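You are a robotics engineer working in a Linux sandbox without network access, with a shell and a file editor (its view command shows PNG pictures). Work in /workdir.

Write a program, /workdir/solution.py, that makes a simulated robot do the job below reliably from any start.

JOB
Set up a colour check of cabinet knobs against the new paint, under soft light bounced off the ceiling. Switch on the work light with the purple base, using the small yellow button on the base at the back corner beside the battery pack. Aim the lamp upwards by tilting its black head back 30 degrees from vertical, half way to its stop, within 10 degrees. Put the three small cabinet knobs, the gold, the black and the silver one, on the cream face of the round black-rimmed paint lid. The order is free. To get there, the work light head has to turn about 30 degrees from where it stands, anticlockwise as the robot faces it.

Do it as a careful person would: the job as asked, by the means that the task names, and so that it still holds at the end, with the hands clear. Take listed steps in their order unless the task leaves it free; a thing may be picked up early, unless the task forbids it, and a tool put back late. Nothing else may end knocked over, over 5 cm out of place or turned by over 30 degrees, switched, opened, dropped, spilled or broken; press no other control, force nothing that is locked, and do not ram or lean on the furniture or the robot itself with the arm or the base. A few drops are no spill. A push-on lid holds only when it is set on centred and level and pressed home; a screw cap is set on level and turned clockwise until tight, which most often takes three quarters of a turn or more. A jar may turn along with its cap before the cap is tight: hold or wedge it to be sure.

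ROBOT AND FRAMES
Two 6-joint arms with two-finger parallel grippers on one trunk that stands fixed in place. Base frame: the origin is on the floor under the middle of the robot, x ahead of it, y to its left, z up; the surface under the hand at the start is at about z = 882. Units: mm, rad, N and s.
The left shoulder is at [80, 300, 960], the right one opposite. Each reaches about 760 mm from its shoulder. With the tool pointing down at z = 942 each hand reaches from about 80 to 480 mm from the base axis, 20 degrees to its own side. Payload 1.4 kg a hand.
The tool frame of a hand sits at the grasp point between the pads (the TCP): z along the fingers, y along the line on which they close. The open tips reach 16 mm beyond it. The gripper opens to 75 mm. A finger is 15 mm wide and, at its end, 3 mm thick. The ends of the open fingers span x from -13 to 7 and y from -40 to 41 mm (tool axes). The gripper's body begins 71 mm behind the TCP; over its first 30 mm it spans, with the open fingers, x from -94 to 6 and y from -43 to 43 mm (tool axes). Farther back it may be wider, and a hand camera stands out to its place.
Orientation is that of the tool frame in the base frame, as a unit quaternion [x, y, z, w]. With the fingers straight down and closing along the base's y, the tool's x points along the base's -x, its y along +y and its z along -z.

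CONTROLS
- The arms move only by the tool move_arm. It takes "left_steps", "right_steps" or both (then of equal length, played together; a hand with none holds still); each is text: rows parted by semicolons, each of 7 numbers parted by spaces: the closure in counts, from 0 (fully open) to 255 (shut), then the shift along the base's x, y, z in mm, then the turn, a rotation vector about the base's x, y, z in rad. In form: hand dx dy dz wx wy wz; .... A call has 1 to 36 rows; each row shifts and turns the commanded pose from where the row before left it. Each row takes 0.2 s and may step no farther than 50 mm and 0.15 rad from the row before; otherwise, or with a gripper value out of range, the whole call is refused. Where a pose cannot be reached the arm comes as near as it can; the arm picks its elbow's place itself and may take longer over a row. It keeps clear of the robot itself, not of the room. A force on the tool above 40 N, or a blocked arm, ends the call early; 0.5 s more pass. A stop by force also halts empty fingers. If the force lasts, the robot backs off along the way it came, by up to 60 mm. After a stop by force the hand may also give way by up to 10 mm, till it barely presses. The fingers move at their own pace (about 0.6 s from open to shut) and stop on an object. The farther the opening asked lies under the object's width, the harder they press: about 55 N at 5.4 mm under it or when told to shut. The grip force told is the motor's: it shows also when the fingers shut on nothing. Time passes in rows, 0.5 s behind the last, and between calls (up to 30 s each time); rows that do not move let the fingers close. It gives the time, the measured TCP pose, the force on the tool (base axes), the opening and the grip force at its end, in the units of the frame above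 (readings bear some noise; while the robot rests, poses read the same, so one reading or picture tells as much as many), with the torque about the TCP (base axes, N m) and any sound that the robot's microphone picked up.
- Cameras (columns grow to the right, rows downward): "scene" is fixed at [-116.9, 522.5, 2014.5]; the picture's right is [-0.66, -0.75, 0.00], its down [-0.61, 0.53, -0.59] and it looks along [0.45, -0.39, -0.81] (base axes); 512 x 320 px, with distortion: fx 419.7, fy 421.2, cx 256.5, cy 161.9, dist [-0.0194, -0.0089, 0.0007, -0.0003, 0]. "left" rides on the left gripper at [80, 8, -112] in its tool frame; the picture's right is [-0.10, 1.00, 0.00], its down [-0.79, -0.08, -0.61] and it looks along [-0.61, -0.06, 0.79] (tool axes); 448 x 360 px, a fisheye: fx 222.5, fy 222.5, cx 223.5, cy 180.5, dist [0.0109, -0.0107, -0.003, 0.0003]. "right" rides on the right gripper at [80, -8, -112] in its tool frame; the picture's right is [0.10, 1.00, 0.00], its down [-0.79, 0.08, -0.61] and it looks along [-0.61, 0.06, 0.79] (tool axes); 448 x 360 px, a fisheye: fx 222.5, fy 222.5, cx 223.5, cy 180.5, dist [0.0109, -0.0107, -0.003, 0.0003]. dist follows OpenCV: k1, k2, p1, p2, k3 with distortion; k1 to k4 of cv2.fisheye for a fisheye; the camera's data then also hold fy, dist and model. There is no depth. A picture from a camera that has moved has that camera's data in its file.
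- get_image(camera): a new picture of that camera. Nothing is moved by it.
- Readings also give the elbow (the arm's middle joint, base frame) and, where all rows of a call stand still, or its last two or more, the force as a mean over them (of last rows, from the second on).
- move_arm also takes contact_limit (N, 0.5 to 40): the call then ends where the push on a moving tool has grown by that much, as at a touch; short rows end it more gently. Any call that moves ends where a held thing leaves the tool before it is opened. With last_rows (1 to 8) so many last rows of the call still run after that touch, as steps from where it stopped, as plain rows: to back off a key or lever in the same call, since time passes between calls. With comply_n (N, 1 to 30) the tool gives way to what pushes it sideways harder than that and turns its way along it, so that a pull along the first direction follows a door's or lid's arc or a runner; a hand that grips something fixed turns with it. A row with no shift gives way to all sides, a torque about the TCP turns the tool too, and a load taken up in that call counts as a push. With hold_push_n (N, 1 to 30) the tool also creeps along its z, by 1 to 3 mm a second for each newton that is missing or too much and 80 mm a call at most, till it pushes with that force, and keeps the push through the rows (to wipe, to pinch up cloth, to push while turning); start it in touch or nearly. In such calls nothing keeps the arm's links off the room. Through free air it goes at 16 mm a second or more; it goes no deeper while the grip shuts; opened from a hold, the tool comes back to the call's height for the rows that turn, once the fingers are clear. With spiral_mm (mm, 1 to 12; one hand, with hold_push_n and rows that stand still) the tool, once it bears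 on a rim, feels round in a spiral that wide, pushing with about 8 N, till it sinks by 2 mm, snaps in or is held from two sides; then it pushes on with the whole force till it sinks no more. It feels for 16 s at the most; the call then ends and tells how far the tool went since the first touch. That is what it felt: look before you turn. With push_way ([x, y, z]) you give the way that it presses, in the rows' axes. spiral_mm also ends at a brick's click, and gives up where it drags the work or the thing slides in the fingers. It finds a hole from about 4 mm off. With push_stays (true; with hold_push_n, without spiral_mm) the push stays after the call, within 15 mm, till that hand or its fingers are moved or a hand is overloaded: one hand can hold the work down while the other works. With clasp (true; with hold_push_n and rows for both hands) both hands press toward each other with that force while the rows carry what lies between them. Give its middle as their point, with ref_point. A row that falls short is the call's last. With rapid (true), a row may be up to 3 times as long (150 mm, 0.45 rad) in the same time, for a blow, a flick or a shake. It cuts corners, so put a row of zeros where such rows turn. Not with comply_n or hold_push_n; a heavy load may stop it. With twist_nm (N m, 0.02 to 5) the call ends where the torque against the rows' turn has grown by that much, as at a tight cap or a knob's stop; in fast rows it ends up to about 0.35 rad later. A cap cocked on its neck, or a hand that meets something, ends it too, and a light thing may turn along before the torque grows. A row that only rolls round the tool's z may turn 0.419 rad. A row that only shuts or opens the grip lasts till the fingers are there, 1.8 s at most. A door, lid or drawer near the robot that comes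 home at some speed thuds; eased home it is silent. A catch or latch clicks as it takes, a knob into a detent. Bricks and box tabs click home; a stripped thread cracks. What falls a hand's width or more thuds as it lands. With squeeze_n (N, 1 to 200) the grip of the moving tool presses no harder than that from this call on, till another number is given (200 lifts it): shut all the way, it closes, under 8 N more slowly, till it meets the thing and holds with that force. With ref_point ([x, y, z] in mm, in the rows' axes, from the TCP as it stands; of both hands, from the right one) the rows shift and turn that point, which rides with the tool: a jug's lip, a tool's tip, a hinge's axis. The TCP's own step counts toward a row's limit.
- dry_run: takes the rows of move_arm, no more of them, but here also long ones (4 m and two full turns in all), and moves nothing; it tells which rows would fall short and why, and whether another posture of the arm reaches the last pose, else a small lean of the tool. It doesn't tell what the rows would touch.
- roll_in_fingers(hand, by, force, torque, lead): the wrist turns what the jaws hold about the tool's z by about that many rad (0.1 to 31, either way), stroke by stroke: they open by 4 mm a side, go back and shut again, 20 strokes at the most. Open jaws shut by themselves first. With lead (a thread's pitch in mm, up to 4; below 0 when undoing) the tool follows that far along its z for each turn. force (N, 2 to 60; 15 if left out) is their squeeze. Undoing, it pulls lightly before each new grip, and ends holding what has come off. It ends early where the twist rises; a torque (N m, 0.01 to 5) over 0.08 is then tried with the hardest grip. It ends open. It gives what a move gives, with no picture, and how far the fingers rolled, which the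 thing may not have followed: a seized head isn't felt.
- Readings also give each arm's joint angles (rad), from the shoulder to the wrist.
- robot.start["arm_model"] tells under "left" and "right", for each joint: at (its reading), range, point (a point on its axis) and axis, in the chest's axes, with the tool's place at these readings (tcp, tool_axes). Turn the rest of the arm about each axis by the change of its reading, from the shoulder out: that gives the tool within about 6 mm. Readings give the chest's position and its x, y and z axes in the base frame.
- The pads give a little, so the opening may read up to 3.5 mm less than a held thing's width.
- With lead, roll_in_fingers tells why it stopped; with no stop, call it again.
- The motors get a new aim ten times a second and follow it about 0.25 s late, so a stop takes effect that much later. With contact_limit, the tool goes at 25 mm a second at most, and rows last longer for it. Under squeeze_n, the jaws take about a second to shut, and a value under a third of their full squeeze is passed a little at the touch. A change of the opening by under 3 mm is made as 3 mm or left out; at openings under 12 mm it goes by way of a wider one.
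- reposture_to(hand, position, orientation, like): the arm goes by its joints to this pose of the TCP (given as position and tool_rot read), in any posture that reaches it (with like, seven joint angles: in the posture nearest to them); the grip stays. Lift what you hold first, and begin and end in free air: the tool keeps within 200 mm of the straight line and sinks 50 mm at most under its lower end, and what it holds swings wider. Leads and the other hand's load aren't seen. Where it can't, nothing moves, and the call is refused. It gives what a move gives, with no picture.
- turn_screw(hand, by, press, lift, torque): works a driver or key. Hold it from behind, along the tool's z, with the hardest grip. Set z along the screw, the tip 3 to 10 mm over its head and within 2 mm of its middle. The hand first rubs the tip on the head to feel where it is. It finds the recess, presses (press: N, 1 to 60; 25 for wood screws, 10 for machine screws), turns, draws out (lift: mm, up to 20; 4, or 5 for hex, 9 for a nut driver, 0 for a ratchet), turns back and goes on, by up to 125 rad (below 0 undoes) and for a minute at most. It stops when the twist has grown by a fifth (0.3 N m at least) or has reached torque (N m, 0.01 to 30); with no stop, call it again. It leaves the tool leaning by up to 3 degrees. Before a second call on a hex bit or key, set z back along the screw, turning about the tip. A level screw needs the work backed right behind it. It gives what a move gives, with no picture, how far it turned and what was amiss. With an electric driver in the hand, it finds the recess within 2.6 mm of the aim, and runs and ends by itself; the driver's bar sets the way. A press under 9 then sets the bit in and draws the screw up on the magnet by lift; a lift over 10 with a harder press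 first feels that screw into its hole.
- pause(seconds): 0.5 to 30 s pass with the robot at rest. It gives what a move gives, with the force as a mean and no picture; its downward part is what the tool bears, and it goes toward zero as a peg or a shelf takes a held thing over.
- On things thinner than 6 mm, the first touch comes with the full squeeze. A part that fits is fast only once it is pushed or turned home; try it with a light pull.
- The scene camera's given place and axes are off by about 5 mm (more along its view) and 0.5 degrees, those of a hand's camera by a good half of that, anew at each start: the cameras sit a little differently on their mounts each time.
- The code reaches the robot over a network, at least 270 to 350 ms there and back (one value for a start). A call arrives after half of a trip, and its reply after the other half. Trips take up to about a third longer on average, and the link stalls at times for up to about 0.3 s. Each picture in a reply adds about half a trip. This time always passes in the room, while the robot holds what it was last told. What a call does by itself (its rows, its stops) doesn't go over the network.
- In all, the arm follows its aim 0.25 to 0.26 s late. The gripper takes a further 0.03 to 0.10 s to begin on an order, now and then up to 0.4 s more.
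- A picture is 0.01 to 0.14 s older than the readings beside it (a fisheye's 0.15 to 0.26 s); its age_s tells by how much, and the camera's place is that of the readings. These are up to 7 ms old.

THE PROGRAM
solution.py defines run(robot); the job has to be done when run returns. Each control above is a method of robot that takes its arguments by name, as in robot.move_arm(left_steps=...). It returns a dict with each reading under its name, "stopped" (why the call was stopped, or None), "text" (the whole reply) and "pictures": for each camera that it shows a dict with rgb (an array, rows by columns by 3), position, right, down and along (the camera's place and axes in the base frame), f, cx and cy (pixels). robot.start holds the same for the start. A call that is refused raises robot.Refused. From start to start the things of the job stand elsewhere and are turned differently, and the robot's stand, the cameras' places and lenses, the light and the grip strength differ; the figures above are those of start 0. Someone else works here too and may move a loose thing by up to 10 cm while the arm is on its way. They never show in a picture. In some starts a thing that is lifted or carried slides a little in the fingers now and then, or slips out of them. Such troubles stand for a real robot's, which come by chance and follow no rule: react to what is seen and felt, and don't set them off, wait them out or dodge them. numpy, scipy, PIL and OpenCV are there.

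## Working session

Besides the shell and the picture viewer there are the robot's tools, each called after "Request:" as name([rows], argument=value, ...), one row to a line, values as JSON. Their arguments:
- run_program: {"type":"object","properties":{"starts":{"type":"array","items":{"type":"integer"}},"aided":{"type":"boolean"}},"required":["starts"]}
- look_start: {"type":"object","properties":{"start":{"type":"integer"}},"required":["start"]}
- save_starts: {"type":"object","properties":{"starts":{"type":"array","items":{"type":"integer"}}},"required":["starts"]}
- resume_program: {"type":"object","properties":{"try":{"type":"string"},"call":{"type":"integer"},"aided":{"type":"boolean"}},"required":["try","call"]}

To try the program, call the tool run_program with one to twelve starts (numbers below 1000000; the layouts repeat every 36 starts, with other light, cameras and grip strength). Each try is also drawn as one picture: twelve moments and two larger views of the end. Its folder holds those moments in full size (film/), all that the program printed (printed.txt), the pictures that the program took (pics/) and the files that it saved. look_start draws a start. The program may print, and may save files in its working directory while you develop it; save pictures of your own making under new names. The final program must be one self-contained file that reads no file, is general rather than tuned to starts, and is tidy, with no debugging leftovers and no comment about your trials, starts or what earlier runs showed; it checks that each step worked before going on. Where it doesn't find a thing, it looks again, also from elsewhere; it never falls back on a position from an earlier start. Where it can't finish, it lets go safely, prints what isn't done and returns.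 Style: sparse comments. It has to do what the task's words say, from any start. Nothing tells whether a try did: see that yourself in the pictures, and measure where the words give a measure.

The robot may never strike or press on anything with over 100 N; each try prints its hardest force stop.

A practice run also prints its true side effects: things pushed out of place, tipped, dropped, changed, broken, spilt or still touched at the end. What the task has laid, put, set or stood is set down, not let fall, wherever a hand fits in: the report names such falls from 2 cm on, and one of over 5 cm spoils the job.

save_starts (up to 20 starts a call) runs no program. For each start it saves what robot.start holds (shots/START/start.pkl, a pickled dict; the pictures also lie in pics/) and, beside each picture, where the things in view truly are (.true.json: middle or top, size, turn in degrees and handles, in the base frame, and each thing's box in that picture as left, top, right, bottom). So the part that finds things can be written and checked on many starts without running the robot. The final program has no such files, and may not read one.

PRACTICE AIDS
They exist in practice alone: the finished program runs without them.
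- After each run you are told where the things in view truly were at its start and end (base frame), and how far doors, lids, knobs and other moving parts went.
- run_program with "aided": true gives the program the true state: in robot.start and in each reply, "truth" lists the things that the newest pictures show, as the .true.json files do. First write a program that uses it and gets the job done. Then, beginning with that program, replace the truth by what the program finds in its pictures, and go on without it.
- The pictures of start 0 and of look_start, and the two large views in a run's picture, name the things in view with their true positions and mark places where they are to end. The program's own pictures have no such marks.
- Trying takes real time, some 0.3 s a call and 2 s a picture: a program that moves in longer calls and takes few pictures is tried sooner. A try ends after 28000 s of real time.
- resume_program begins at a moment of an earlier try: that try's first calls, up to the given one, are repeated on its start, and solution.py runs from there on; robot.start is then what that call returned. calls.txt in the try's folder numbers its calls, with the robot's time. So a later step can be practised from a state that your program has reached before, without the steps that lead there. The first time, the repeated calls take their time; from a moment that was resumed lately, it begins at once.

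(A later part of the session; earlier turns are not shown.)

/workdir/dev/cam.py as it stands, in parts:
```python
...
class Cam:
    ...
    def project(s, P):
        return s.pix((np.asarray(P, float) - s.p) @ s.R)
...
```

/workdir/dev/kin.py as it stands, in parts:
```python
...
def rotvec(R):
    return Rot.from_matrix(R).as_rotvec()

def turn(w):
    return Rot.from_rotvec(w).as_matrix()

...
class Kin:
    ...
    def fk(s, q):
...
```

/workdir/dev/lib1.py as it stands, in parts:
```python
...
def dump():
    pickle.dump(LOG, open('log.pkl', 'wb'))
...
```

View /workdir/view/a.png

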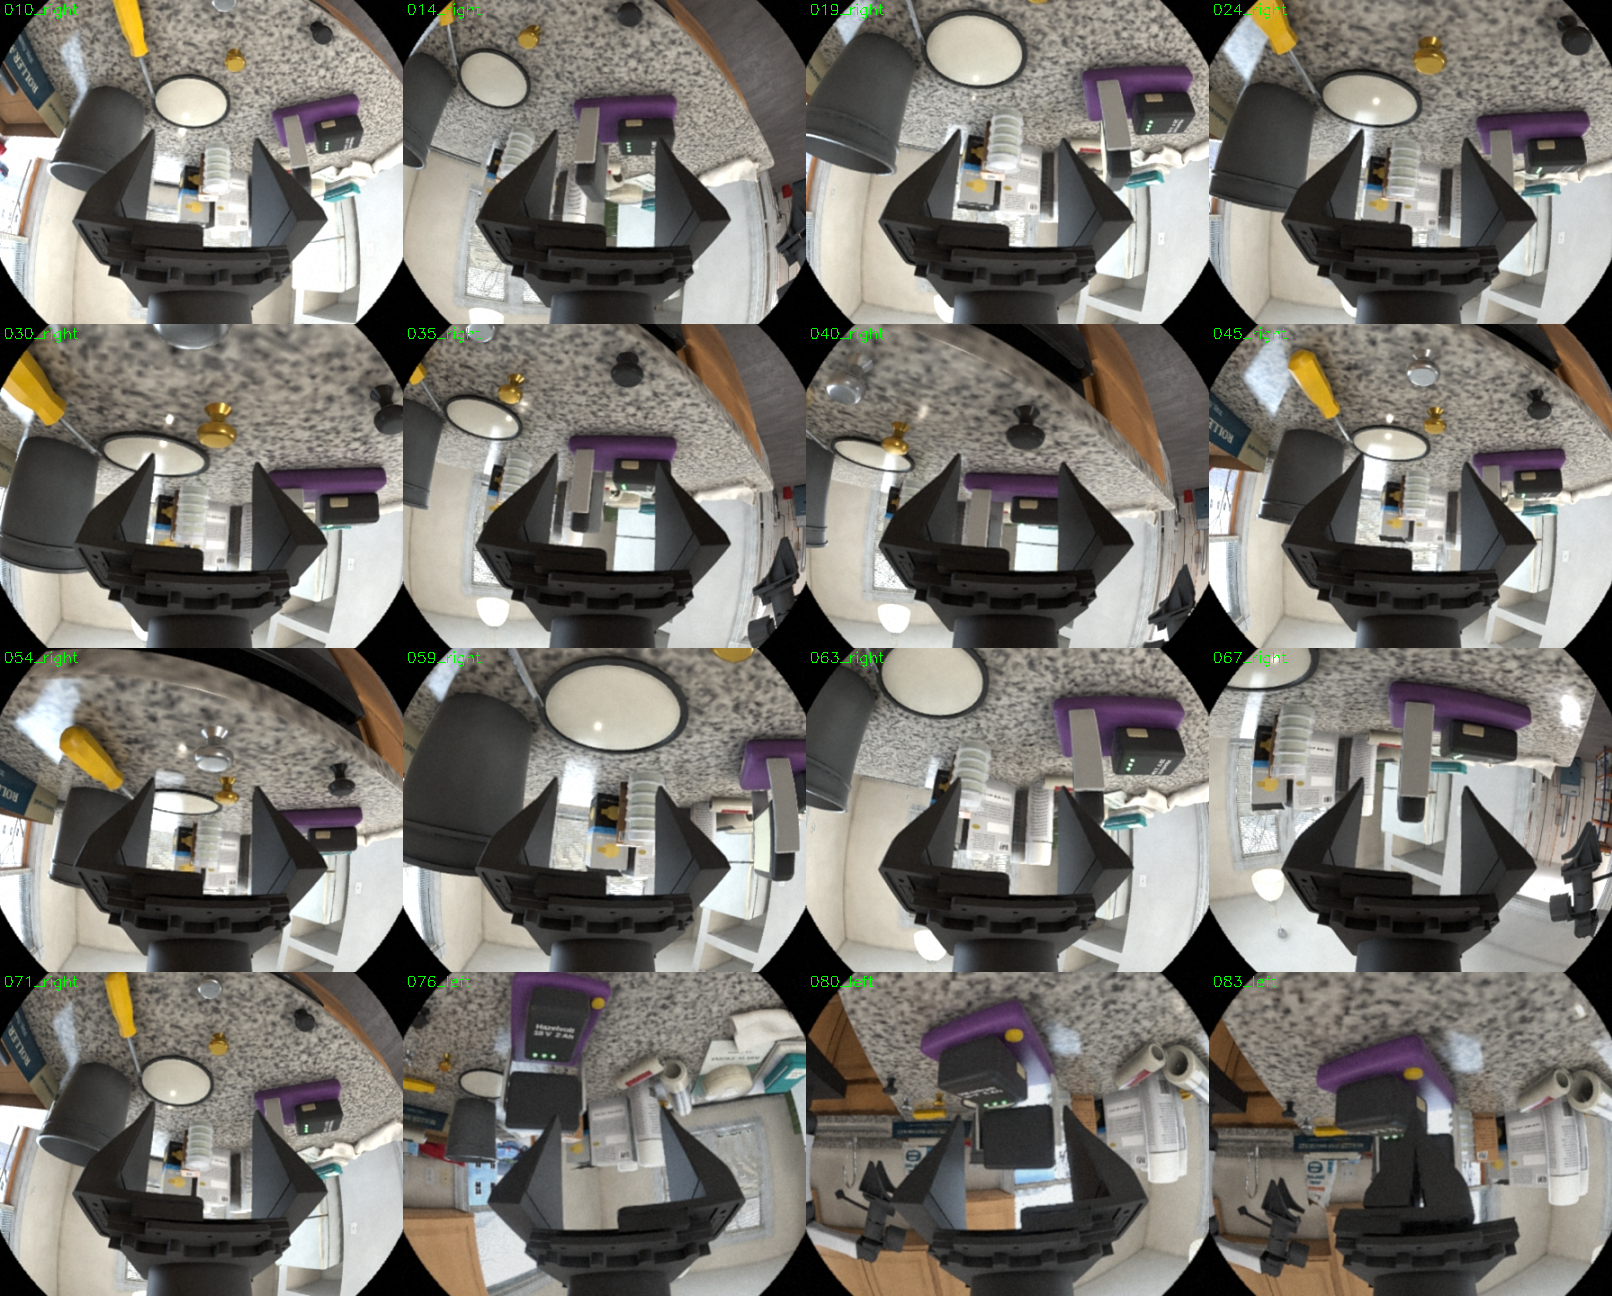

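```bash
cd /workdir; cat > dev/reg.py <<'E'
import numpy as np, cv2
from scipy.optimize import least_squares
from cam import Cam
from kin import turn, rotvec
CELL=1.5
XS=np.arange(300,820,CELL); YS=np.arange(-600,520,CELL)
def blur(a,s): return cv2.GaussianBlur(a,(0,0),s)
def plan(c,z,xs=XS,ys=YS):
    P=np.stack(np.broadcast_arrays(xs[:,None],ys[None,:],z),-1)
    d=P-c.p
    uv=c.project(P).astype(np.float32)
    im=cv2.remap(c.rgb.astype(np.float32),uv,None,cv2.INTER_CUBIC)
    h,w=c.rgb.shape[:2]
    ok=(uv[...,0]>2)&(uv[...,0]<w-3)&(uv[...,1]>2)&(uv[...,1]<h-3)&(d@c.R[:,2]>0)
    ok&=-d[...,2]/np.linalg.norm(d,axis=-1)>0.3
    if c.fish:
        ok&=np.linalg.norm(uv-c.c,axis=-1)<222
        ok&=uv[...,1]<150+0.35*np.maximum(np.abs(uv[...,0]-c.c[0])-65,0)
    return im,ok
def grain(im,ok,fine=1.3):
    g=np.log(im.mean(-1).clip(0)+20); m=ok.astype(np.float32)
    b=(blur(g*m,fine)/(blur(m,fine)+1e-4)-blur(g*m,5)/(blur(m,5)+1e-4))*m
    return (b/np.sqrt(blur(b*b,8)/(blur(m,8)+1e-4)+0.03**2)).clip(-2,2).astype(np.float32)
def matches(c,ref,z,search,half=13,stride=13):
    im,ok=plan(c,z); g=grain(im,ok)
    full=cv2.boxFilter(ok.astype(np.float32),-1,(2*half+1,2*half+1))>0.9
    s=int(search/CELL); m=half+s
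    refp=np.pad(ref,s)
    A,B,S=[],[],[]
    for i in range(half,len(XS)-half,stride):
        for j in range(half,len(YS)-half,stride):
            if not full[i,j]: continue
            r=cv2.matchTemplate(refp[i-half:i+m+s+1,j-half:j+m+s+1],g[i-half:i+half+1,j-half:j+half+1],cv2.TM_CCOEFF_NORMED)
            a,b=np.unravel_index(r.argmax(),r.shape)
            if not(0<a<2*s and 0<b<2*s) or r[a,b]<0.45: continue
            da=(r[a-1,b]-r[a+1,b])/(2*(r[a-1,b]+r[a+1,b]-2*r[a,b])-1e-9); db=(r[a,b-1]-r[a,b+1])/(2*(r[a,b-1]+r[a,b+1]-2*r[a,b])-1e-9)
            A.append([XS[i],YS[j],z]);B.append([XS[i]+(a-s+da)*CELL,YS[j]+(b-s+db)*CELL,z]);S.append(r[a,b])
    return np.array(A).reshape(-1,3),np.array(B).reshape(-1,3),np.array(S)
def register(c,ref,z=915.,first=60,verbose=False):
    p0,R0=c.p.copy(),c.R.copy()
    x=np.zeros(6); rng=np.random.default_rng(0)
    for search,tol in ((first,6),(15,3),(6,1.5)):
        A,B,S=matches(c,ref,z,search)
        if len(A)<6: return 0,0,x
        v=(A-c.p)@c.R
        def miss(x):
            p=p0+x[:3]; d=v@(turn(x[3:])@R0).T
            return (p+d*((z-p[2])/np.minimum(d[:,2:],-1e-3))-B)[:,:2]
        prior=np.array([12,12,12,.08,.08,.08])
        e0=miss(x); J=np.stack([(miss(x+d)-e0)/d.sum() for d in np.diag(prior*1e-3)],-1)
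        best=-1
        pr=S**4/(S**4).sum()
        for _ in range(150):
            k=rng.choice(len(A),3,replace=False,p=pr)
            Jk=J[k].reshape(-1,6); y=x
            for _ in range(2): y=y-np.linalg.solve(Jk.T@Jk+np.diag(prior**-2),Jk.T@miss(y)[k].ravel()+y/prior**2)
            n=np.exp(-(miss(y)**2).sum(1)/tol**2/2).sum()
            if n>best: best,yb=n,y
        x=yb
        for _ in range(6):
            e=miss(x); w=1/(1+(e**2).sum(1)/(tol/2)**2)**2
            J=np.stack([(miss(x+d)-e)/d.sum() for d in np.diag(prior*1e-3)],-1)
            H=np.einsum('n,nai,naj->ij',w,J,J)+np.diag(prior**-2)
            x=x-np.linalg.solve(H,np.einsum('n,nai,na->i',w,J,e)+x/prior**2)
        c.p,c.R=p0+x[:3],turn(x[3:])@R0
        e=np.linalg.norm(miss(x),axis=1); inl=e<tol
        if verbose: print('     ',search,len(A),inl.sum(),np.median(e[inl]).round(2),np.median(S[inl]).round(2))
    c.sd=np.sqrt(np.diag(np.linalg.inv(H)))
    return inl.sum(),len(A),x
E
cat > dev/t4.py <<'E'
import sys,time; sys.path.insert(0,'dev')
from reg import *
import pickle
from scipy.spatial.transform import Rotation as Rot
np.set_printoptions(suppress=True,linewidth=200)
for s in (0,24,25,11):
    log=pickle.load(open(f'runs/005_start{s}/log.pkl','rb'))
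    sc=Cam(log[0]['reply']['pictures']['scene'])
    im,ok=plan(sc,915.); ref=grain(im,ok)
    cv2.imwrite(f'view/ref{s}.png',np.vstack([im[...,::-1],np.dstack([ref*60+128]*3)]))
    for e in log[1:]:
        c=Cam(e['reply']['pictures'][e['cam']]); t=time.time()
        p0,R0=c.p.copy(),c.R.copy()
        n,m,x=register(c,ref)
        tcp=np.array(e['state'][e['cam']+'_position']); Rt=Rot.from_quat(e['state'][e['cam']+'_tool_rot']).as_matrix()
        dt=c.p+c.R@R0.T@(tcp-p0)-tcp
        print(s,e['cam'][0],'%-7s'%e['tag'],'%3d/%3d'%(n,m),'cam',x[:3].round(1),'tcp',dt.round(1),'rot(tool)',np.degrees(Rt.T@x[3:]).round(1),'sd',c.sd[:3].round(1) if n else '','%.1fs'%(time.time()-t))
E
python3 dev/t4.py
```

```text
0 r survey  222/329 cam [-16.7   2.3   0.4] tcp [-14.1  -3.5  -1.6] rot(tool) [3.  0.8 0.4] sd [0.3 0.2 0.3] 0.8s
0 r survey  170/250 cam [-18.1  -0.1  -1.5] tcp [-14.1  -4.8  -4.2] rot(tool) [2.9 1.1 0.3] sd [0.4 0.4 0.4] 0.8s
0 r survey   95/153 cam [-18.8   4.8  -2.2] tcp [-16.1  -0.1  -4.7] rot(tool) [2.6 1.  0.4] sd [0.5 0.4 0.5] 0.6s
0 r high     89/139 cam [-17.8   2.1  -1.9] tcp [-14.5  -3.3  -4.5] rot(tool) [3.  1.  0.4] sd [0.3 0.3 0.5] 0.6s
0 r hover    50/ 75 cam [-17.7   1.9  -0.6] tcp [-14.9  -2.9  -3.7] rot(tool) [2.7 1.3 0.2] sd [0.5 0.9 0.7] 0.4s
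0 r high     75/106 cam [-16.8  -0.7  -1.7] tcp [-12.6  -5.4  -4.3] rot(tool) [3.  1.  0.2] sd [0.5 0.4 0.7] 0.6s
0 r hover    58/ 72 cam [-16.5  -1.7  -0.5] tcp [-12.9  -5.9  -3.3] rot(tool) [2.7 1.1 0.3] sd [0.5 0.7 0.6] 0.4s
0 r high     98/172 cam [-17.8   2.8  -0.1] tcp [-15.1  -2.1  -2.6] rot(tool) [2.7 1.  0.3] sd [0.3 0.4 0.4] 0.7s
0 r hover    74/103 cam [-17.1   2.    0.3] tcp [-14.5  -3.   -2.4] rot(tool) [2.7 1.1 0.3] sd [0.3 0.4 0.4] 0.4s
0 r lid      67/109 cam [-16.8   3.6  -0.4] tcp [-15.5  -0.4  -3. ] rot(tool) [2.1 1.  0.1] sd [0.6 1.  0.6] 0.5s
0 r head     62/102 cam [-19.5   2.1  -2.5] tcp [-16.4  -2.4  -5.7] rot(tool) [2.5 1.3 0.4] sd [0.6 0.9 0.8] 0.5s
0 r head     16/ 31 cam [-16.   -1.9  -6.3] tcp [-11.8  -5.   -9.1] rot(tool) [2.1 1.2 0.8] sd [3.1 2.4 2.5] 0.4s
0 r survey  206/316 cam [-16.9   2.3   0.8] tcp [-14.4  -2.8  -1.4] rot(tool) [2.8 0.9 0.1] sd [0.3 0.2 0.4] 0.7s
0 l lamp    202/279 cam [-5.5  3.9 -5. ] tcp [-11.1   2.2 -19.9] rot(tool) [0.8 6.6 0.2] sd [0.3 0.4 0.3] 0.7s
0 l button   75/ 90 cam [ -5.7  -5.6 -11.7] tcp [ -8.4  -6.5 -12.6] rot(tool) [ 4.3  0.7 -4. ] sd [0.7 0.4 0.6] 0.5s
0 l button   46/ 50 cam [-4.  -4.9 -7.9] tcp [-6.9 -5.9 -8.3] rot(tool) [ 4.4  0.7 -4.1] sd [0.6 0.9 0.9] 0.4s
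24 r survey  174/287 cam [  2.3 -13.    1.9] tcp [  0.8 -17.   -3.5] rot(tool) [-1.4  2.6  4.8] sd [0.4 0.3 0.4] 0.8s
24 r survey  168/262 cam [ -0.2 -12.    0.9] tcp [ -0.2 -16.8  -4.7] rot(tool) [-1.2  2.8  4.9] sd [0.3 0.4 0.5] 0.8s
24 r survey  107/188 cam [  0.6 -12.6  -0.8] tcp [ -0.  -16.1  -6.6] rot(tool) [-1.5  2.7  4.5] sd [0.7 0.6 0.9] 0.7s
24 r high     61/109 cam [  1.  -14.   -2.1] tcp [  1.3 -18.   -7.9] rot(tool) [-1.3  2.7  4.7] sd [0.4 0.6 0.7] 0.5s
24 r hover    38/ 65 cam [  3.1 -13.   -1.7] tcp [  3.4 -18.   -9.6] rot(tool) [-1.   3.6  5. ] sd [0.6 1.  0.9] 0.4s
24 r high     69/122 cam [ -0.6 -13.1  -1.3] tcp [  0.5 -17.3  -7.3] rot(tool) [-1.1  2.7  4.8] sd [0.3 0.4 0.6] 0.6s
24 r hover    54/ 63 cam [ -0.7 -11.7  -2.5] tcp [  0.3 -15.4  -8.4] rot(tool) [-1.3  2.7  4.6] sd [0.5 0.9 0.8] 0.4s
24 r high    100/179 cam [  1.4 -12.1   0.1] tcp [  1.  -15.3  -5.6] rot(tool) [-1.5  2.6  4.6] sd [0.3 0.6 0.4] 0.6s
24 r hover    88/108 cam [  2.5 -12.2  -1.2] tcp [  1.9 -15.3  -7. ] rot(tool) [-1.6  2.7  4.5] sd [0.3 0.5 0.4] 0.4s
24 r lid      68/114 cam [  3.3 -15.4  -1.3] tcp [  2.6 -17.6  -7.4] rot(tool) [-2.   2.8  4.4] sd [0.6 0.8 0.6] 0.5s
24 r head    109/171 cam [ -0.7 -13.1  -1.1] tcp [ -0.3 -17.4  -6.7] rot(tool) [-1.2  2.6  4.8] sd [0.6 0.7 0.7] 0.6s
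24 r head      3/  7 cam [-4.3  1.  -1.7] tcp [ 3.1 -4.5 -9.8] rot(tool) [1.1 3.5 5.2] sd [4.7 8.4 6.3] 0.4s
24 r survey  190/306 cam [  1.1 -10.9   1.9] tcp [ -0.4 -14.3  -3.2] rot(tool) [-1.7  2.6  4.6] sd [0.5 0.3 0.5] 0.8s
24 l lamp    202/308 cam [ -1.7 -10.6   1.8] tcp [ -2.  -11.3   2.3] rot(tool) [-0.5 -0.3  1.3] sd [0.5 0.3 0.3] 0.8s
24 l button   74/ 95 cam [  0.1 -15.   -0.1] tcp [ -1.6 -15.6  -0.8] rot(tool) [-0.3  0.2  1.7] sd [0.7 0.4 0.6] 0.5s
24 l button   62/ 67 cam [ -0.  -13.9   1. ] tcp [ -2.3 -14.6   0.1] rot(tool) [-0.   0.3  1.7] sd [0.8 0.7 1. ] 0.4s
25 r survey  168/216 cam [-1.5 -8.1  4.1] tcp [-6.9 -5.1 -6.1] rot(tool) [-0.4  4.7 -2.2] sd [0.3 0.2 0.4] 0.8s
25 r survey  184/243 cam [  2.5 -10.9   3.9] tcp [ -4.  -10.   -6.8] rot(tool) [-0.4  4.9 -2.3] sd [0.3 0.3 0.4] 0.7s
25 r survey  100/142 cam [-7.9 -9.8 -4.2] tcp [-12.4  -6.3 -15.2] rot(tool) [-0.6  4.7 -2.5] sd [0.5 0.3 0.6] 0.6s
25 r high     77/ 95 cam [ -0.5 -11.    1.2] tcp [ -4.4  -7.5 -10.1] rot(tool) [-0.6  4.8 -2.3] sd [0.2 0.3 0.4] 0.5s
25 r hover    59/ 60 cam [ -1.  -10.5   0.8] tcp [ -4.4  -7.7 -10.3] rot(tool) [-0.2  4.7 -2.3] sd [0.5 0.8 0.5] 0.4s
25 r high    125/151 cam [  2.  -12.6   1. ] tcp [ -2.3 -10.6 -10.7] rot(tool) [-0.4  4.9 -2.3] sd [0.3 0.3 0.4] 0.6s
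25 r hover    54/ 65 cam [  1.9 -12.3   1.7] tcp [-2.9 -9.6 -9.8] rot(tool) [-0.7  4.9 -2.6] sd [0.5 0.8 0.7] 0.4s
25 r high     97/114 cam [-2.  -8.   1.4] tcp [-5.5 -3.7 -9.8] rot(tool) [-0.8  4.7 -2.5] sd [0.3 0.4 0.5] 0.6s
25 r hover    49/ 56 cam [-1.7 -8.8  1.2] tcp [-5.  -5.5 -9.8] rot(tool) [-0.5  4.6 -2.2] sd [0.5 0.8 0.7] 0.4s
25 r lid      58/ 83 cam [-2.1 -8.1  0.8] tcp [ -5.2  -3.7 -10.8] rot(tool) [-0.8  4.9 -2.6] sd [0.6 0.9 0.7] 0.5s
25 r head    112/142 cam [ -1.7 -12.3  -0.4] tcp [ -5.7  -9.6 -12.2] rot(tool) [-0.4  5.  -2.3] sd [0.5 0.4 0.4] 0.6s
25 r head      5/ 10 cam [-17.5 -25.9   2.7] tcp [-21.2 -21.3  -3.2] rot(tool) [-4.2  2.8  1.7] sd [7.7 3.5 4.6] 0.4s
25 r survey  195/243 cam [-1.1 -6.9  4.5] tcp [-7.1 -3.5 -5.5] rot(tool) [-0.8  4.6 -2.4] sd [0.3 0.2 0.3] 0.8s
25 l lamp    114/143 cam [-6.7 -2.  -4.7] tcp [-6.5  0.4 -7.4] rot(tool) [-0.8  1.2 -0.5] sd [0.6 0.5 0.5] 0.7s
25 l button   57/ 76 cam [-10.7  -3.1  -3.4] tcp [-9.6 -2.1 -6.8] rot(tool) [ 0.4  1.5 -1.6] sd [1.  0.4 0.9] 0.5s
25 l button   44/ 57 cam [-10.7  -1.5  -3.9] tcp [-9.  -0.2 -7.1] rot(tool) [ 0.   1.4 -1.6] sd [0.7 0.8 1. ] 0.4s
11 r survey  237/296 cam [ -1.4 -26.1  12.2] tcp [ -3.8 -26.3   6.8] rot(tool) [-1.5  2.7  2.5] sd [0.3 0.3 0.3] 0.7s
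11 r survey  253/324 cam [ -2.5 -22.6  11.2] tcp [ -4.4 -25.4   5.7] rot(tool) [-0.8  2.7  2.8] sd [0.2 0.3 0.3] 0.8s
11 r survey  139/202 cam [ -1.7 -25.5   8.7] tcp [ -3.5 -26.3   2.6] rot(tool) [-1.3  2.8  2.5] sd [0.5 0.6 0.7] 0.6s
11 r high    196/253 cam [ -4.8 -24.    5.9] tcp [ -5.9 -25.1  -0. ] rot(tool) [-1.2  2.7  2.6] sd [0.2 0.3 0.3] 0.6s
11 r hover   131/147 cam [ -4.6 -24.9   3.3] tcp [ -5.5 -26.1  -2.2] rot(tool) [-1.2  2.5  2.6] sd [0.2 0.4 0.3] 0.4s
11 r high    185/206 cam [ -5.6 -24.    4.5] tcp [ -5.8 -26.1  -1.2] rot(tool) [-0.8  2.6  2.4] sd [0.2 0.3 0.3] 0.6s
11 r hover   115/124 cam [ -5.2 -22.9   2.8] tcp [ -5.3 -25.2  -3.4] rot(tool) [-0.7  2.8  2.4] sd [0.3 0.5 0.4] 0.4s
11 r high    169/215 cam [ -3.  -25.6   5.7] tcp [ -4.  -26.3   0.1] rot(tool) [-1.4  2.6  2.6] sd [0.2 0.4 0.3] 0.5s
11 r hover   103/123 cam [ -2.3 -25.6   3.6] tcp [ -3.6 -26.7  -2.4] rot(tool) [-1.3  2.7  2.8] sd [0.3 0.4 0.4] 0.4s
11 r lid     103/130 cam [  0.3 -31.3   5.1] tcp [ -0.9 -32.   -1.1] rot(tool) [-1.5  2.8  2.6] sd [0.4 0.7 0.5] 0.4s
11 r head    121/162 cam [ -1.5 -26.1   7.4] tcp [ -2.6 -27.9   1.2] rot(tool) [-1.   2.8  2.6] sd [0.5 0.6 0.7] 0.5s
11 r head     67/ 74 cam [ -3.9 -23.8   0.3] tcp [ -1.6 -25.2  -1.9] rot(tool) [-1.7  1.2  4.3] sd [1.1 0.8 0.7] 0.4s
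11 r survey  241/310 cam [ -2.  -25.6  11.7] tcp [ -4.4 -25.9   6.4] rot(tool) [-1.6  2.6  2.5] sd [0.3 0.3 0.3] 0.7s
11 l lamp    241/314 cam [-7.7 -7.3  3.9] tcp [-7.7 -6.6  0.3] rot(tool) [ 0.4  1.5 -1. ] sd [0.3 0.2 0.2] 0.6s
11 l button  164/195 cam [-4.5 -4.7  1.1] tcp [-4.3 -4.4 -0.3] rot(tool) [ 1.   0.7 -1.7] sd [0.3 0.2 0.2] 0.5s
11 l button  126/152 cam [-4.1 -4.3  0.6] tcp [-4.1 -4.  -1. ] rot(tool) [ 1.1  0.8 -1.7] sd [0.3 0.3 0.2] 0.4s[ WARN:0@0.696] global loadsave.cpp:1063 imwrite_ Unsupported depth image for selected encoder is fallbacked to CV_8U.
```

```bash
cd /workdir; cat > dev/t5.py <<'E'
import sys,time; sys.path.insert(0,'dev')
from reg import *
import pickle
rows=[];D=[]
for s in (0,24,25,11):
    log=pickle.load(open(f'runs/005_start{s}/log.pkl','rb'))
    st=pickle.load(open(f'shots/{s}/start.pkl','rb'))
    sc=Cam(log[0]['reply']['pictures']['scene'])
    im,ok=plan(sc,915.); ref=grain(im,ok)
    cams=[]
    for e in log[1:]:
        c=Cam(e['reply']['pictures'][e['cam']]); c.p0,c.R0=c.p.copy(),c.R.copy(); c.n=register(c,ref)[0]; c.tag=e['tag']; c.side=e['cam']; c.state=e['state']; cams.append(c)
    import json
    T=json.load(open(f'shots/{s}/pics/000_scene.true.json'))['things']
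    D.append(dict(s=s,scene=sc,cams=cams,truth=T))
    K=[t['centre'] for t in T if t['name']=='cabinet knob']
    row=[]
    for k,c in zip(K,[c for c in cams if c.tag=='hover']):
        cc=Cam.__new__(Cam); cc.__dict__=dict(c.__dict__)
        u,v=(225,112)
        row.append(cv2.resize(c.rgb[v-50:v+50,u-20:u+60][::-1,::-1,::-1] if 0 else c.rgb[v-45:v+45,u-35:u+55][::-1,::-1,::-1],None,fx=3.3,fy=3.3,interpolation=cv2.INTER_CUBIC))
    c=cams[-4]; row.append(cv2.resize(c.rgb[0:135,120:390][::-1,::-1,::-1],(594,297),interpolation=cv2.INTER_CUBIC))
    rows.append(np.hstack(row))
pickle.dump(D,open('dev/D1.pkl','wb'))
cv2.imwrite('view/a.png',np.vstack(rows))
c=D[0]['cams'][-3]; from scipy.spatial.transform import Rotation as Rot
print(Rot.from_quat(c.state['left_tool_rot']).as_matrix().T@(c.p0-c.state['left_position']))
E
python3 dev/t5.py
```

```text
[  79.61159599    8.72290663 -113.08056722]
```

View /workdir/view/a.png

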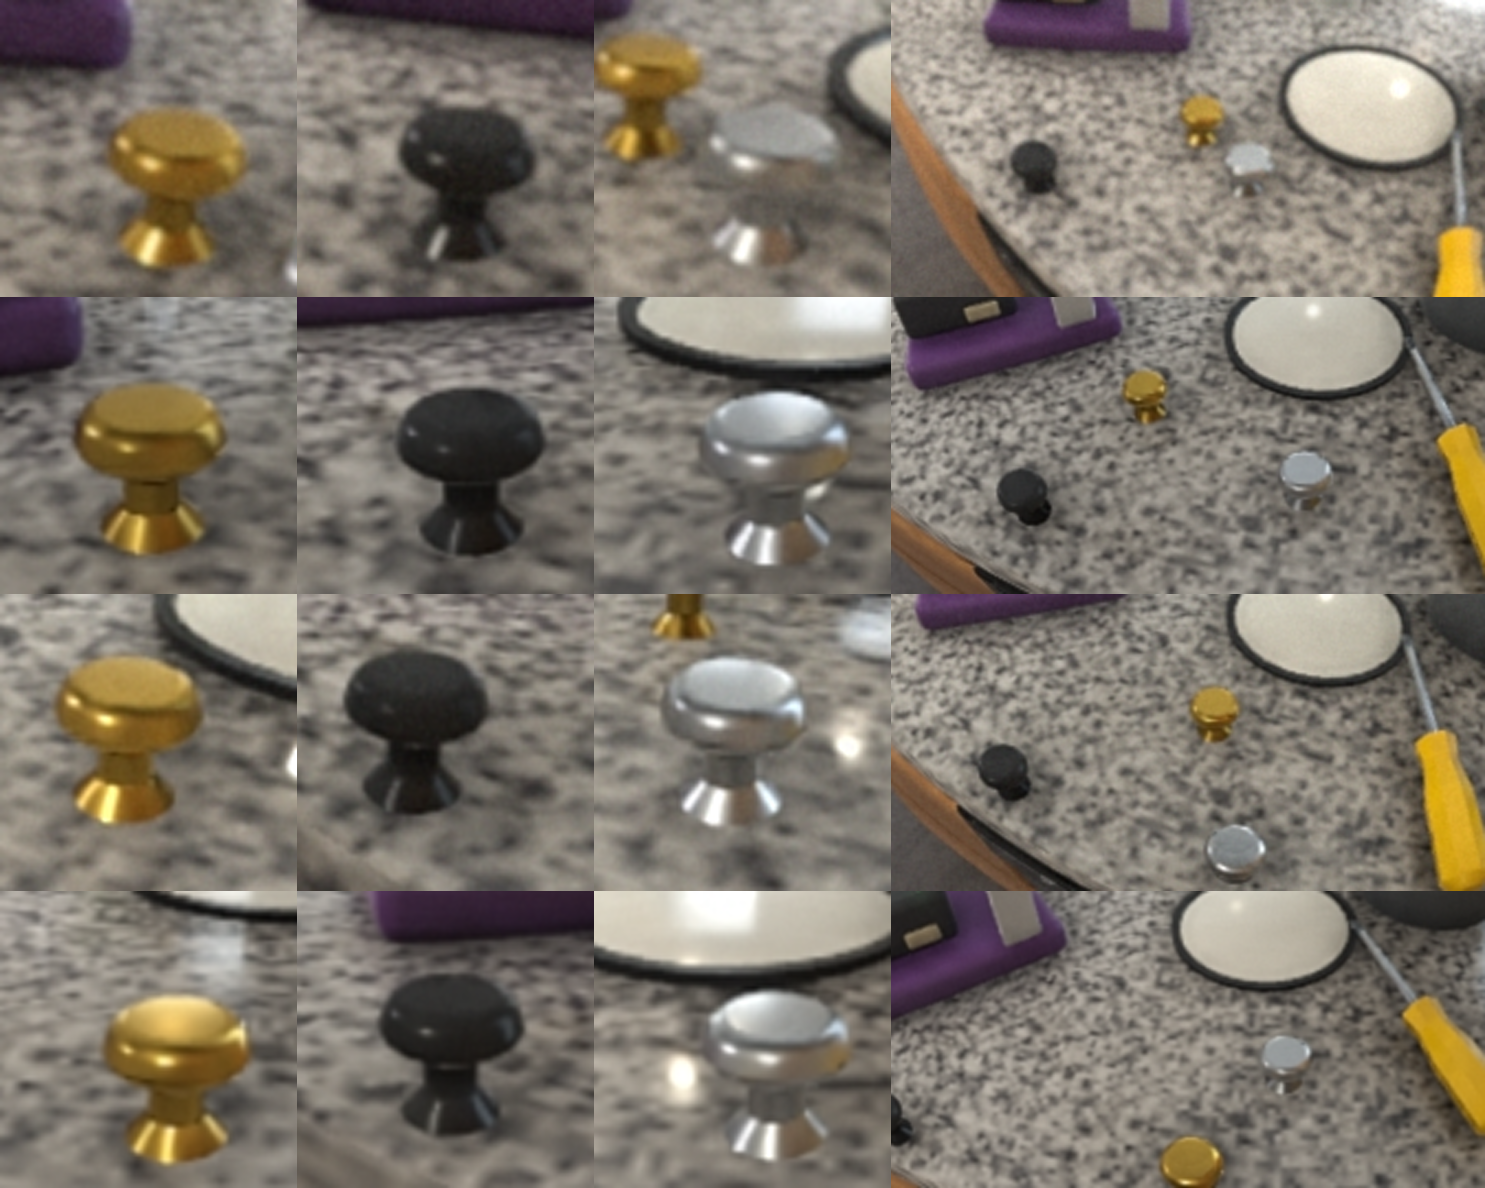

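```bash
cd /workdir; cat > dev/t6.py <<'E'
import sys,time; sys.path.insert(0,'dev')
from reg import *
from kin import *
import pickle
np.set_printoptions(suppress=True,linewidth=200)
D=pickle.load(open('dev/D1.pkl','rb'))
for d in D:
    st=pickle.load(open(f'shots/{d["s"]}/start.pkl','rb'))
    K={s:Kin(st,s) for s in('left','right')}
    cams=[c for c in d['cams'] if c.n>30]
    def res(x):
        out=[]
        for c in cams:
            k=K[c.side]; q=np.array(c.state[c.side+'_joint angles'])[Kin.USED]
            p0,R0,_,_=k.fk(q); p1,R1,_,_=k.fk(q+(x[:6] if c.side=='right' else x[6:12]))
            dR=R1@R0.T; G=turn(x[15:18]); o=np.array([500,0,915])
            p=G@(p1+dR@(c.p0-p0)-o)+o+x[12:15]+R1@(x[18:21] if c.side=='right' else x[21:24]); R=G@dR@c.R0
            out.append(np.r_[c.p-p,np.degrees(rotvec(c.R@R.T))*3])
        return np.array(out)
    pr=np.r_[[.05]*12,15,15,5,.01,.01,.01,[2.5]*6]
    r=least_squares(lambda x:np.r_[res(x).ravel(),x/pr],np.zeros(24),x_scale=pr)
    print(d['s'],'dq R',np.degrees(r.x[:6]).round(1),'L',np.degrees(r.x[6:12]).round(1),'t',r.x[12:15].round(1),np.degrees(r.x[15:18]).round(2),r.x[18:].round(1))
    e=res(r.x); e[:,3:]/=3
    print('   rms',np.sqrt((e**2).mean(0)).round(2),'max',np.abs(e).max(0).round(2))
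    if d['s'] in (25,):
        for c,v in zip(cams,e): print('     ',c.tag,v.round(1),c.state[c.side+'_wrist_force'])
E
python3 dev/t6.py
```

```text
0 dq R [ 2.2  0.5 -0.4  1.3  3.1  1.5] L [-1.2  2.5 -2.7  6.9 -0.7 -0.6] t [ -0.4 -10.8  -0.3] [-0.31 -0.46 -1.05] [ 2.2  0.5 -3.9 -2.3  3.2  1.1]
   rms [0.5  0.63 0.53 0.09 0.17 0.19] max [0.85 1.51 1.12 0.27 0.35 0.56]
24 dq R [-1.3  1.  -0.6  2.8 -2.4  4.1] L [ 0.5 -1.5  2.2 -0.3  0.5 -1.5] t [  4.9 -15.3   1.5] [-0.26 -0.49  0.33] [-2.5  0.1  1.5  0.5  1.6  0.4]
   rms [0.84 0.95 0.96 0.11 0.22 0.28] max [1.87 2.   1.81 0.25 0.77 0.58]
25 dq R [-1.   1.2 -1.6  5.5 -0.9 -2.5] L [ 1.2 -1.3  1.6  1.3  1.2  1.1] t [ 7.3  4.7 -3.9] [-0.27 -0.33  0.64] [ 0.4 -0.9 -4.  -0.1 -1.9  1.6]
   rms [1.33 0.75 1.25 0.05 0.1  0.18] max [4.44 1.35 3.68 0.1  0.16 0.27]
      survey [ 1.2 -0.1  0.7 -0.  -0.1 -0.1] [-5.7, -1.0, -5.2]
      survey [ 1.4  0.8  1.3 -0.  -0.  -0.1] [-4.7, -2.5, -4.1]
      survey [-4.4  0.2 -3.7 -0.  -0.   0.1] [-6.3, -1.5, -3.6]
      high [ 0.8 -1.2  0.1  0.1  0.1 -0. ] [6.1, 1.3, 2.7]
      hover [-0.4 -0.6  0.  -0.1 -0.1 -0.3] [1.0, -0.5, -0.5]
      high [ 0.3 -0.7 -0.2  0.   0.1 -0.2] [2.8, 2.4, 1.5]
      hover [-0.5 -0.3  0.5  0.   0.   0.2] [-2.1, -0.9, -0.2]
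      high [ 0.   0.5 -0.8  0.1 -0.   0.2] [3.8, 1.6, 1.0]
      hover [-0.5 -0.2 -1.1  0.1 -0.1 -0.2] [0.4, -0.8, -1.0]
      lid [ 1.   1.   1.6 -0.   0.1  0.2] [-6.6, -0.4, -3.5]
      head [ 0.6 -0.8  1.  -0.1  0.2 -0.1] [-7.0, -2.4, -5.0]
      survey [ 0.7  1.3  0.5  0.  -0.1  0.2] [-4.4, -0.9, -4.5]
      lamp [ 0.3  0.1 -1.   0.1 -0.1 -0.2] [3.9, -1.6, 2.4]
      button [-0.2 -0.8  0.7 -0.1  0.2 -0.1] [3.1, -0.3, 1.0]
      button [-0.2  0.8  0.2 -0.  -0.1  0.2] [4.5, 0.2, 2.0]
11 dq R [-1.9  1.   1.   1.6 -2.2  1.9] L [-1.   1.4  0.3  1.2 -1.7 -0.4] t [ -1.3 -18.6  17. ] [-0.32 -0.92  0.79] [-1.2 -1.7  2.3  5.5  3.4 -3.5]
   rms [1.52 1.82 2.31 0.19 0.13 0.17] max [3.47 4.32 4.18 0.45 0.29 0.32]
```

```bash
cd /workdir; cat > dev/t7.py <<'E'
import sys,time; sys.path.insert(0,'dev')
from reg import *
from kin import *
import pickle
np.set_printoptions(suppress=True,linewidth=200)
D=pickle.load(open('dev/D1.pkl','rb'))
rows=[]
for d in D:
    row=[]
    for side in('right','left'):
        cs=[c for c in d['cams'] if c.side==side and c.state[side+'_finger_gap']>74]
        m=np.max([c.rgb for c in cs],0); c=cs[0]
        Rt=Rot.from_quat(c.state[side+'_tool_rot']).as_matrix(); tcp=np.array(c.state[side+'_position'])
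        c.p,c.R=c.p0,c.R0
        P=np.array([[7,37.5,16],[7,-37.5,16],[-7,37.5,16],[-7,-37.5,16],[0,0,0],[0,37.5,16],[0,-37.5,16]])@Rt.T+tcp
        uv=c.project(P); S=4
        im=cv2.resize(m[135:205,130:320,::-1],None,fx=S,fy=S,interpolation=cv2.INTER_CUBIC)
        for i,p in enumerate(uv): cv2.circle(im,tuple(((p-[130,135]+.5)*S).astype(int)),2,(0,0,255) if i<2 else (0,255,0),-1)
        row.append(im); print(d['s'],side,(Rt.T@(c.p0-tcp)).round(1),c.f,c.c,(Rt.T@c.R0)[:,2].round(3))
    rows.append(np.hstack(row))
cv2.imwrite('view/a.png',np.vstack(rows))
E
python3 dev/t7.py
```

```text
0 right [  79.8   -8.5 -111.4] [222.5 222.5] [223.5 180.5] [-0.61  0.06  0.79]
0 left [  79.6    8.7 -113.1] [222.5 222.5] [223.5 180.5] [-0.609 -0.059  0.791]
24 right [  79.3   -8.4 -111.2] [222.5 222.5] [223.5 180.5] [-0.609  0.06   0.791]
24 left [  80.     8.1 -113.1] [222.5 222.5] [223.5 180.5] [-0.609 -0.06   0.791]
25 right [  80.6   -7.4 -110.1] [222.5 222.5] [223.5 180.5] [-0.609  0.059  0.791]
25 left [  79.6    7.  -113. ] [222.5 222.5] [223.5 180.5] [-0.609 -0.062  0.791]
11 right [  79.7   -8.4 -111.2] [222.5 222.5] [223.5 180.5] [-0.609  0.059  0.791]
11 left [  79.7    8.5 -112.9] [222.5 222.5] [223.5 180.5] [-0.609 -0.06   0.791]
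```

View /workdir/view/a.png

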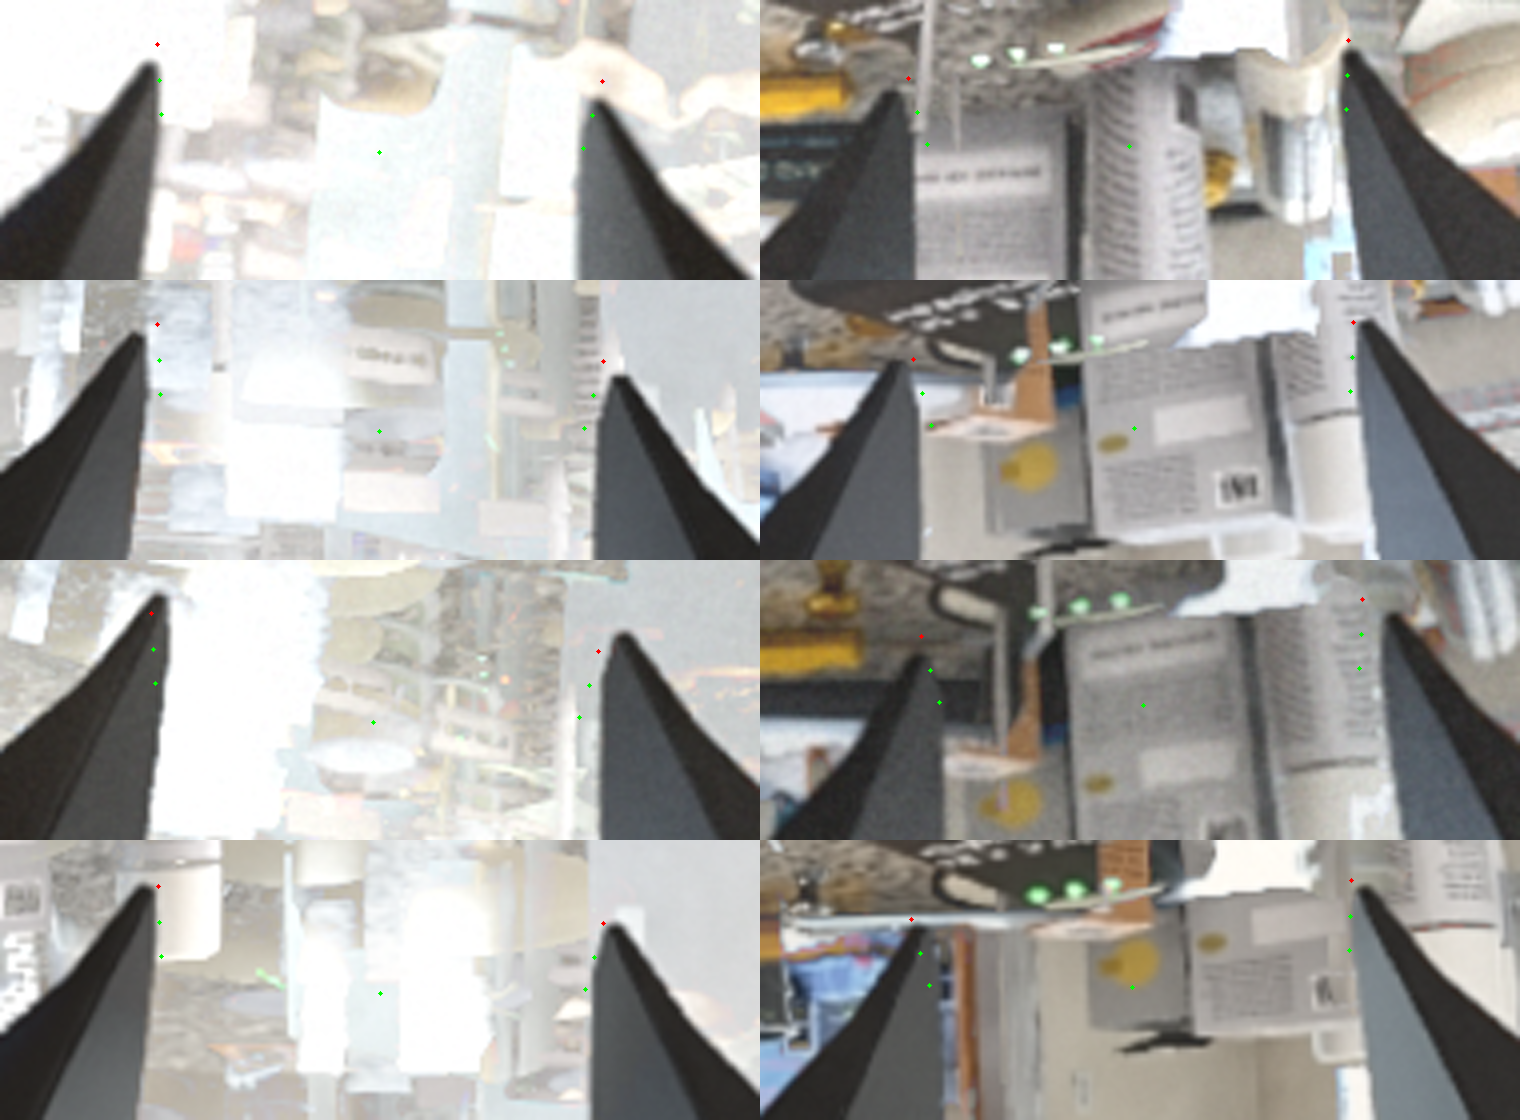

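```bash
cd /workdir; cat > dev/t8.py <<'E'
import sys,time,copy; sys.path.insert(0,'dev')
from reg import *
from kin import *
import pickle
from scipy.ndimage import map_coordinates
np.set_printoptions(suppress=True,linewidth=200)
D=pickle.load(open('dev/D1.pkl','rb'))
def sample(im,uv): return map_coordinates(im,[uv[...,1],uv[...,0]],order=1,mode='nearest')
def fit_lid(c,xy,z=921):
    g=c.rgb.mean(-1); a=np.linspace(0,2*np.pi,90,endpoint=False); u=np.c_[np.cos(a),np.sin(a)]
    for w in (35,12,4):
        rr=np.arange(66-w,66+w,0.25)
        P=xy+rr[None,:,None]*u[:,None,:]
        v=sample(g,c.project(np.concatenate([P,np.full(P.shape[:2]+(1,),z)],-1)))
        from scipy.ndimage import gaussian_filter1d as gf
        d=-gf(v,4,axis=1,order=1); r=rr[d.argmax(1)]
        pts=xy+r[:,None]*u
        f=least_squares(lambda x:np.linalg.norm(pts-x[:2],axis=1)-x[2],[*xy,66],loss='cauchy',f_scale=1.0); xy=f.x[:2]
    return f.x,np.median(np.abs(f.fun))
for d in D:
    st=pickle.load(open(f'shots/{d["s"]}/start.pkl','rb'))
    k=Kin(st,'right'); sc=d['scene']
    lid=np.array([t for t in d['truth'] if t['name']=='paint can lid'][0]['centre'])
    im,ok=plan(sc,915.); ref=grain(im,ok)
    cams=[c for c in d['cams'] if c.tag=='survey']
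    print(d['s'],'lid before',[(fit_lid(c,lid[:2])[0]-[*lid[:2],0]).round(1).tolist() for c in d['cams'] if c.tag in('survey','lid')])
    M=[]
    for c in cams:
        A,B,S=matches(c,ref,915.,6); g=np.linalg.norm(A-B,axis=1)<2
        M.append(((A[g]-c.p)@c.R,B[g]-sc.p))
    def hit(p,d): return (p+d*((915-p[2])/d[:,2:]))[:,:2]
    def pose(c,x,e):
        q=np.array(c.state['right_joint angles'])[Kin.USED]
        p0,R0,_,_=k.fk(q); p1,R1,_,_=k.fk(q+x[:6]); dR=R1@R0.T
        return p1+dR@(c.p0-p0)+R1@x[12:15]+e[:3],turn(e[3:])@dR@c.R0
    n=len(cams)
    pr=np.r_[[.025]*3,[.06]*3,6,6,6,.007,.007,.007,[2.5]*3,np.tile([.7,.7,.7,.003,.003,.003],n)]
    def res(x):
        out=[x/pr]
        for i,(c,(v,b)) in enumerate(zip(cams,M)):
            p,R=pose(c,x,x[15+6*i:21+6*i])
            out.append((hit(p,v@R.T)-hit(sc.p+x[6:9],b@turn(x[9:12]).T)).ravel()/1.0)
        return np.concatenate(out)
    r=least_squares(res,np.zeros(len(pr)),x_scale=pr); x=r.x
    print('   dq',np.degrees(x[:6]).round(1),'scene',(x[6:9]@sc.R).round(1),np.degrees(x[9:12]@sc.R).round(2),'mount',x[12:15].round(1),'per-pic',np.abs(x[15:].reshape(-1,6)).max(0).round(3),'rms',r.fun[len(pr):].std().round(2))
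    out=[]
    for i,c in enumerate(cams):
        c=copy.copy(c); c.p,c.R=pose(c,x,x[15+6*i:21+6*i]); out.append((fit_lid(c,lid[:2])[0]-[*lid[:2],0]).round(1).tolist())
    print('   lid after',out)
E
python3 dev/t8.py
```

```text
0 lid before [[-12.0, -3.0, 66.5], [-12.2, -1.7, 66.4], [-11.9, -2.2, 66.2], [-11.6, -3.6, 65.8], [-12.1, -2.9, 66.6]]
   dq [ 1.2  0.4 -0.5  1.1  3.7  1.2] scene [-0.7  3.8  8.1] [ 0.37 -0.25  0.17] mount [ 2.8  1.1 -2.9] per-pic [0.475 0.988 0.516 0.003 0.002 0.002] rms 0.6
   lid after [[-2.8, -2.4, 66.7], [-2.8, -1.7, 66.6], [-2.5, -2.3, 66.4], [-2.8, -2.3, 66.7]]
24 lid before [[-2.9, -15.1, 67.2], [-3.1, -14.2, 67.1], [-3.4, -14.8, 67.2], [-3.5, -16.0, 66.6], [-2.8, -15.1, 67.2]]
   dq [-1.   0.7  0.5  1.2 -1.9  4.2] scene [3.  3.6 6.3] [-0.24 -0.24  0.44] mount [-0.2  0.6 -0.1] per-pic [0.539 1.115 0.177 0.003 0.001 0.004] rms 0.59
   lid after [[-10.5, 1.2, 66.3], [-10.6, 1.9, 66.3], [-10.2, 1.3, 66.3], [-10.4, 1.2, 66.4]]
25 lid before [[-9.2, -0.1, 66.8], [-8.8, 0.8, 66.8], [-8.6, 0.4, 66.6], [-9.0, -0.0, 66.1], [-8.9, 0.0, 67.0]]
   dq [-0.4  2.8 -3.7  5.7 -0.7 -2.8] scene [-0.4 -4.7 -4.1] [-0.09 -0.03 -0.13] mount [ 1.7 -1.1 -4.8] per-pic [2.34  0.788 1.06  0.002 0.002 0.003] rms 0.49
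   lid after [[-12.0, -0.7, 67.1], [-11.6, -0.1, 67.2], [-11.3, -0.5, 67.0], [-11.7, -0.6, 67.2]]
11 lid before [[2.8, -27.7, 68.1], [2.7, -27.5, 68.1], [2.3, -27.9, 68.4], [1.9, -28.7, 68.3], [2.7, -27.7, 68.0]]
   dq [-0.6  0.8 -0.8  2.3 -1.7  2.2] scene [ 2.4  7.3 10.3] [-0.65 -0.05  0.1 ] mount [-0.6 -0.5 -1. ] per-pic [0.285 0.135 0.148 0.006 0.002 0.005] rms 0.44
   lid after [[-7.1, 0.9, 67.0], [-7.4, 1.4, 66.9], [-7.0, 0.9, 66.9], [-7.3, 1.0, 66.9]]
```

```bash
cd /workdir; cat > dev/t9.py <<'E'
import sys,time,copy; sys.path.insert(0,'dev')
from reg import *
from kin import *
import pickle
D=pickle.load(open('dev/D1.pkl','rb'))
d=D[2]
f, l = np.array([1, -1, 0])/2**.5, np.array([1, 1, 0])/2**.5
F=np.array([f,l,[0,0,1]]); o=np.array([570-8.8,30+1.0,915])
def box(lo,hi):
    C=np.array([[(lo,hi)[(i>>k)&1][k] for k in range(3)] for i in range(8)],float)
    return [np.linspace(C[i],C[i|1<<k],12) for i in range(8) for k in range(3) if not (i>>k)&1]
parts=[box([-90,-62,0],[90,62,30]),box([-84,-33,30],[14,33,75]),box([41,-53,70],[69,53,160]),box([40,-62,30],[70,-56,130]),box([40,56,30],[70,62,130])]
a=np.linspace(0,2*np.pi,20); parts.append([np.c_[-70+7*np.cos(a),46+7*np.sin(a),35+0*a]])
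ims=[]
for c in [d['cams'][i] for i in (1,10,9,13,14,15)]:
    S=2.6
    im=cv2.resize(c.rgb[...,::-1],None,fx=S,fy=S,interpolation=cv2.INTER_CUBIC)
    im=(255*(im/255)**0.7).astype(np.uint8)
    for p in parts:
        for e in p: cv2.polylines(im,[((c.project(e@F+o)+.5)*S*16-8).astype(np.int32)],False,(0,255,0),1,cv2.LINE_AA,4)
    u,v=(c.project(o+[0,0,60])*S).astype(int); u=np.clip(u,250,im.shape[1]-250);v=np.clip(v,250,im.shape[0]-250)
    ims.append(im[v-250:v+250,u-250:u+250][::-1,::-1])
cv2.imwrite('view/a.png',np.vstack([np.hstack(ims[:3]),np.hstack(ims[3:])]))
E
python3 dev/t9.py
```

```text
(no output)
```

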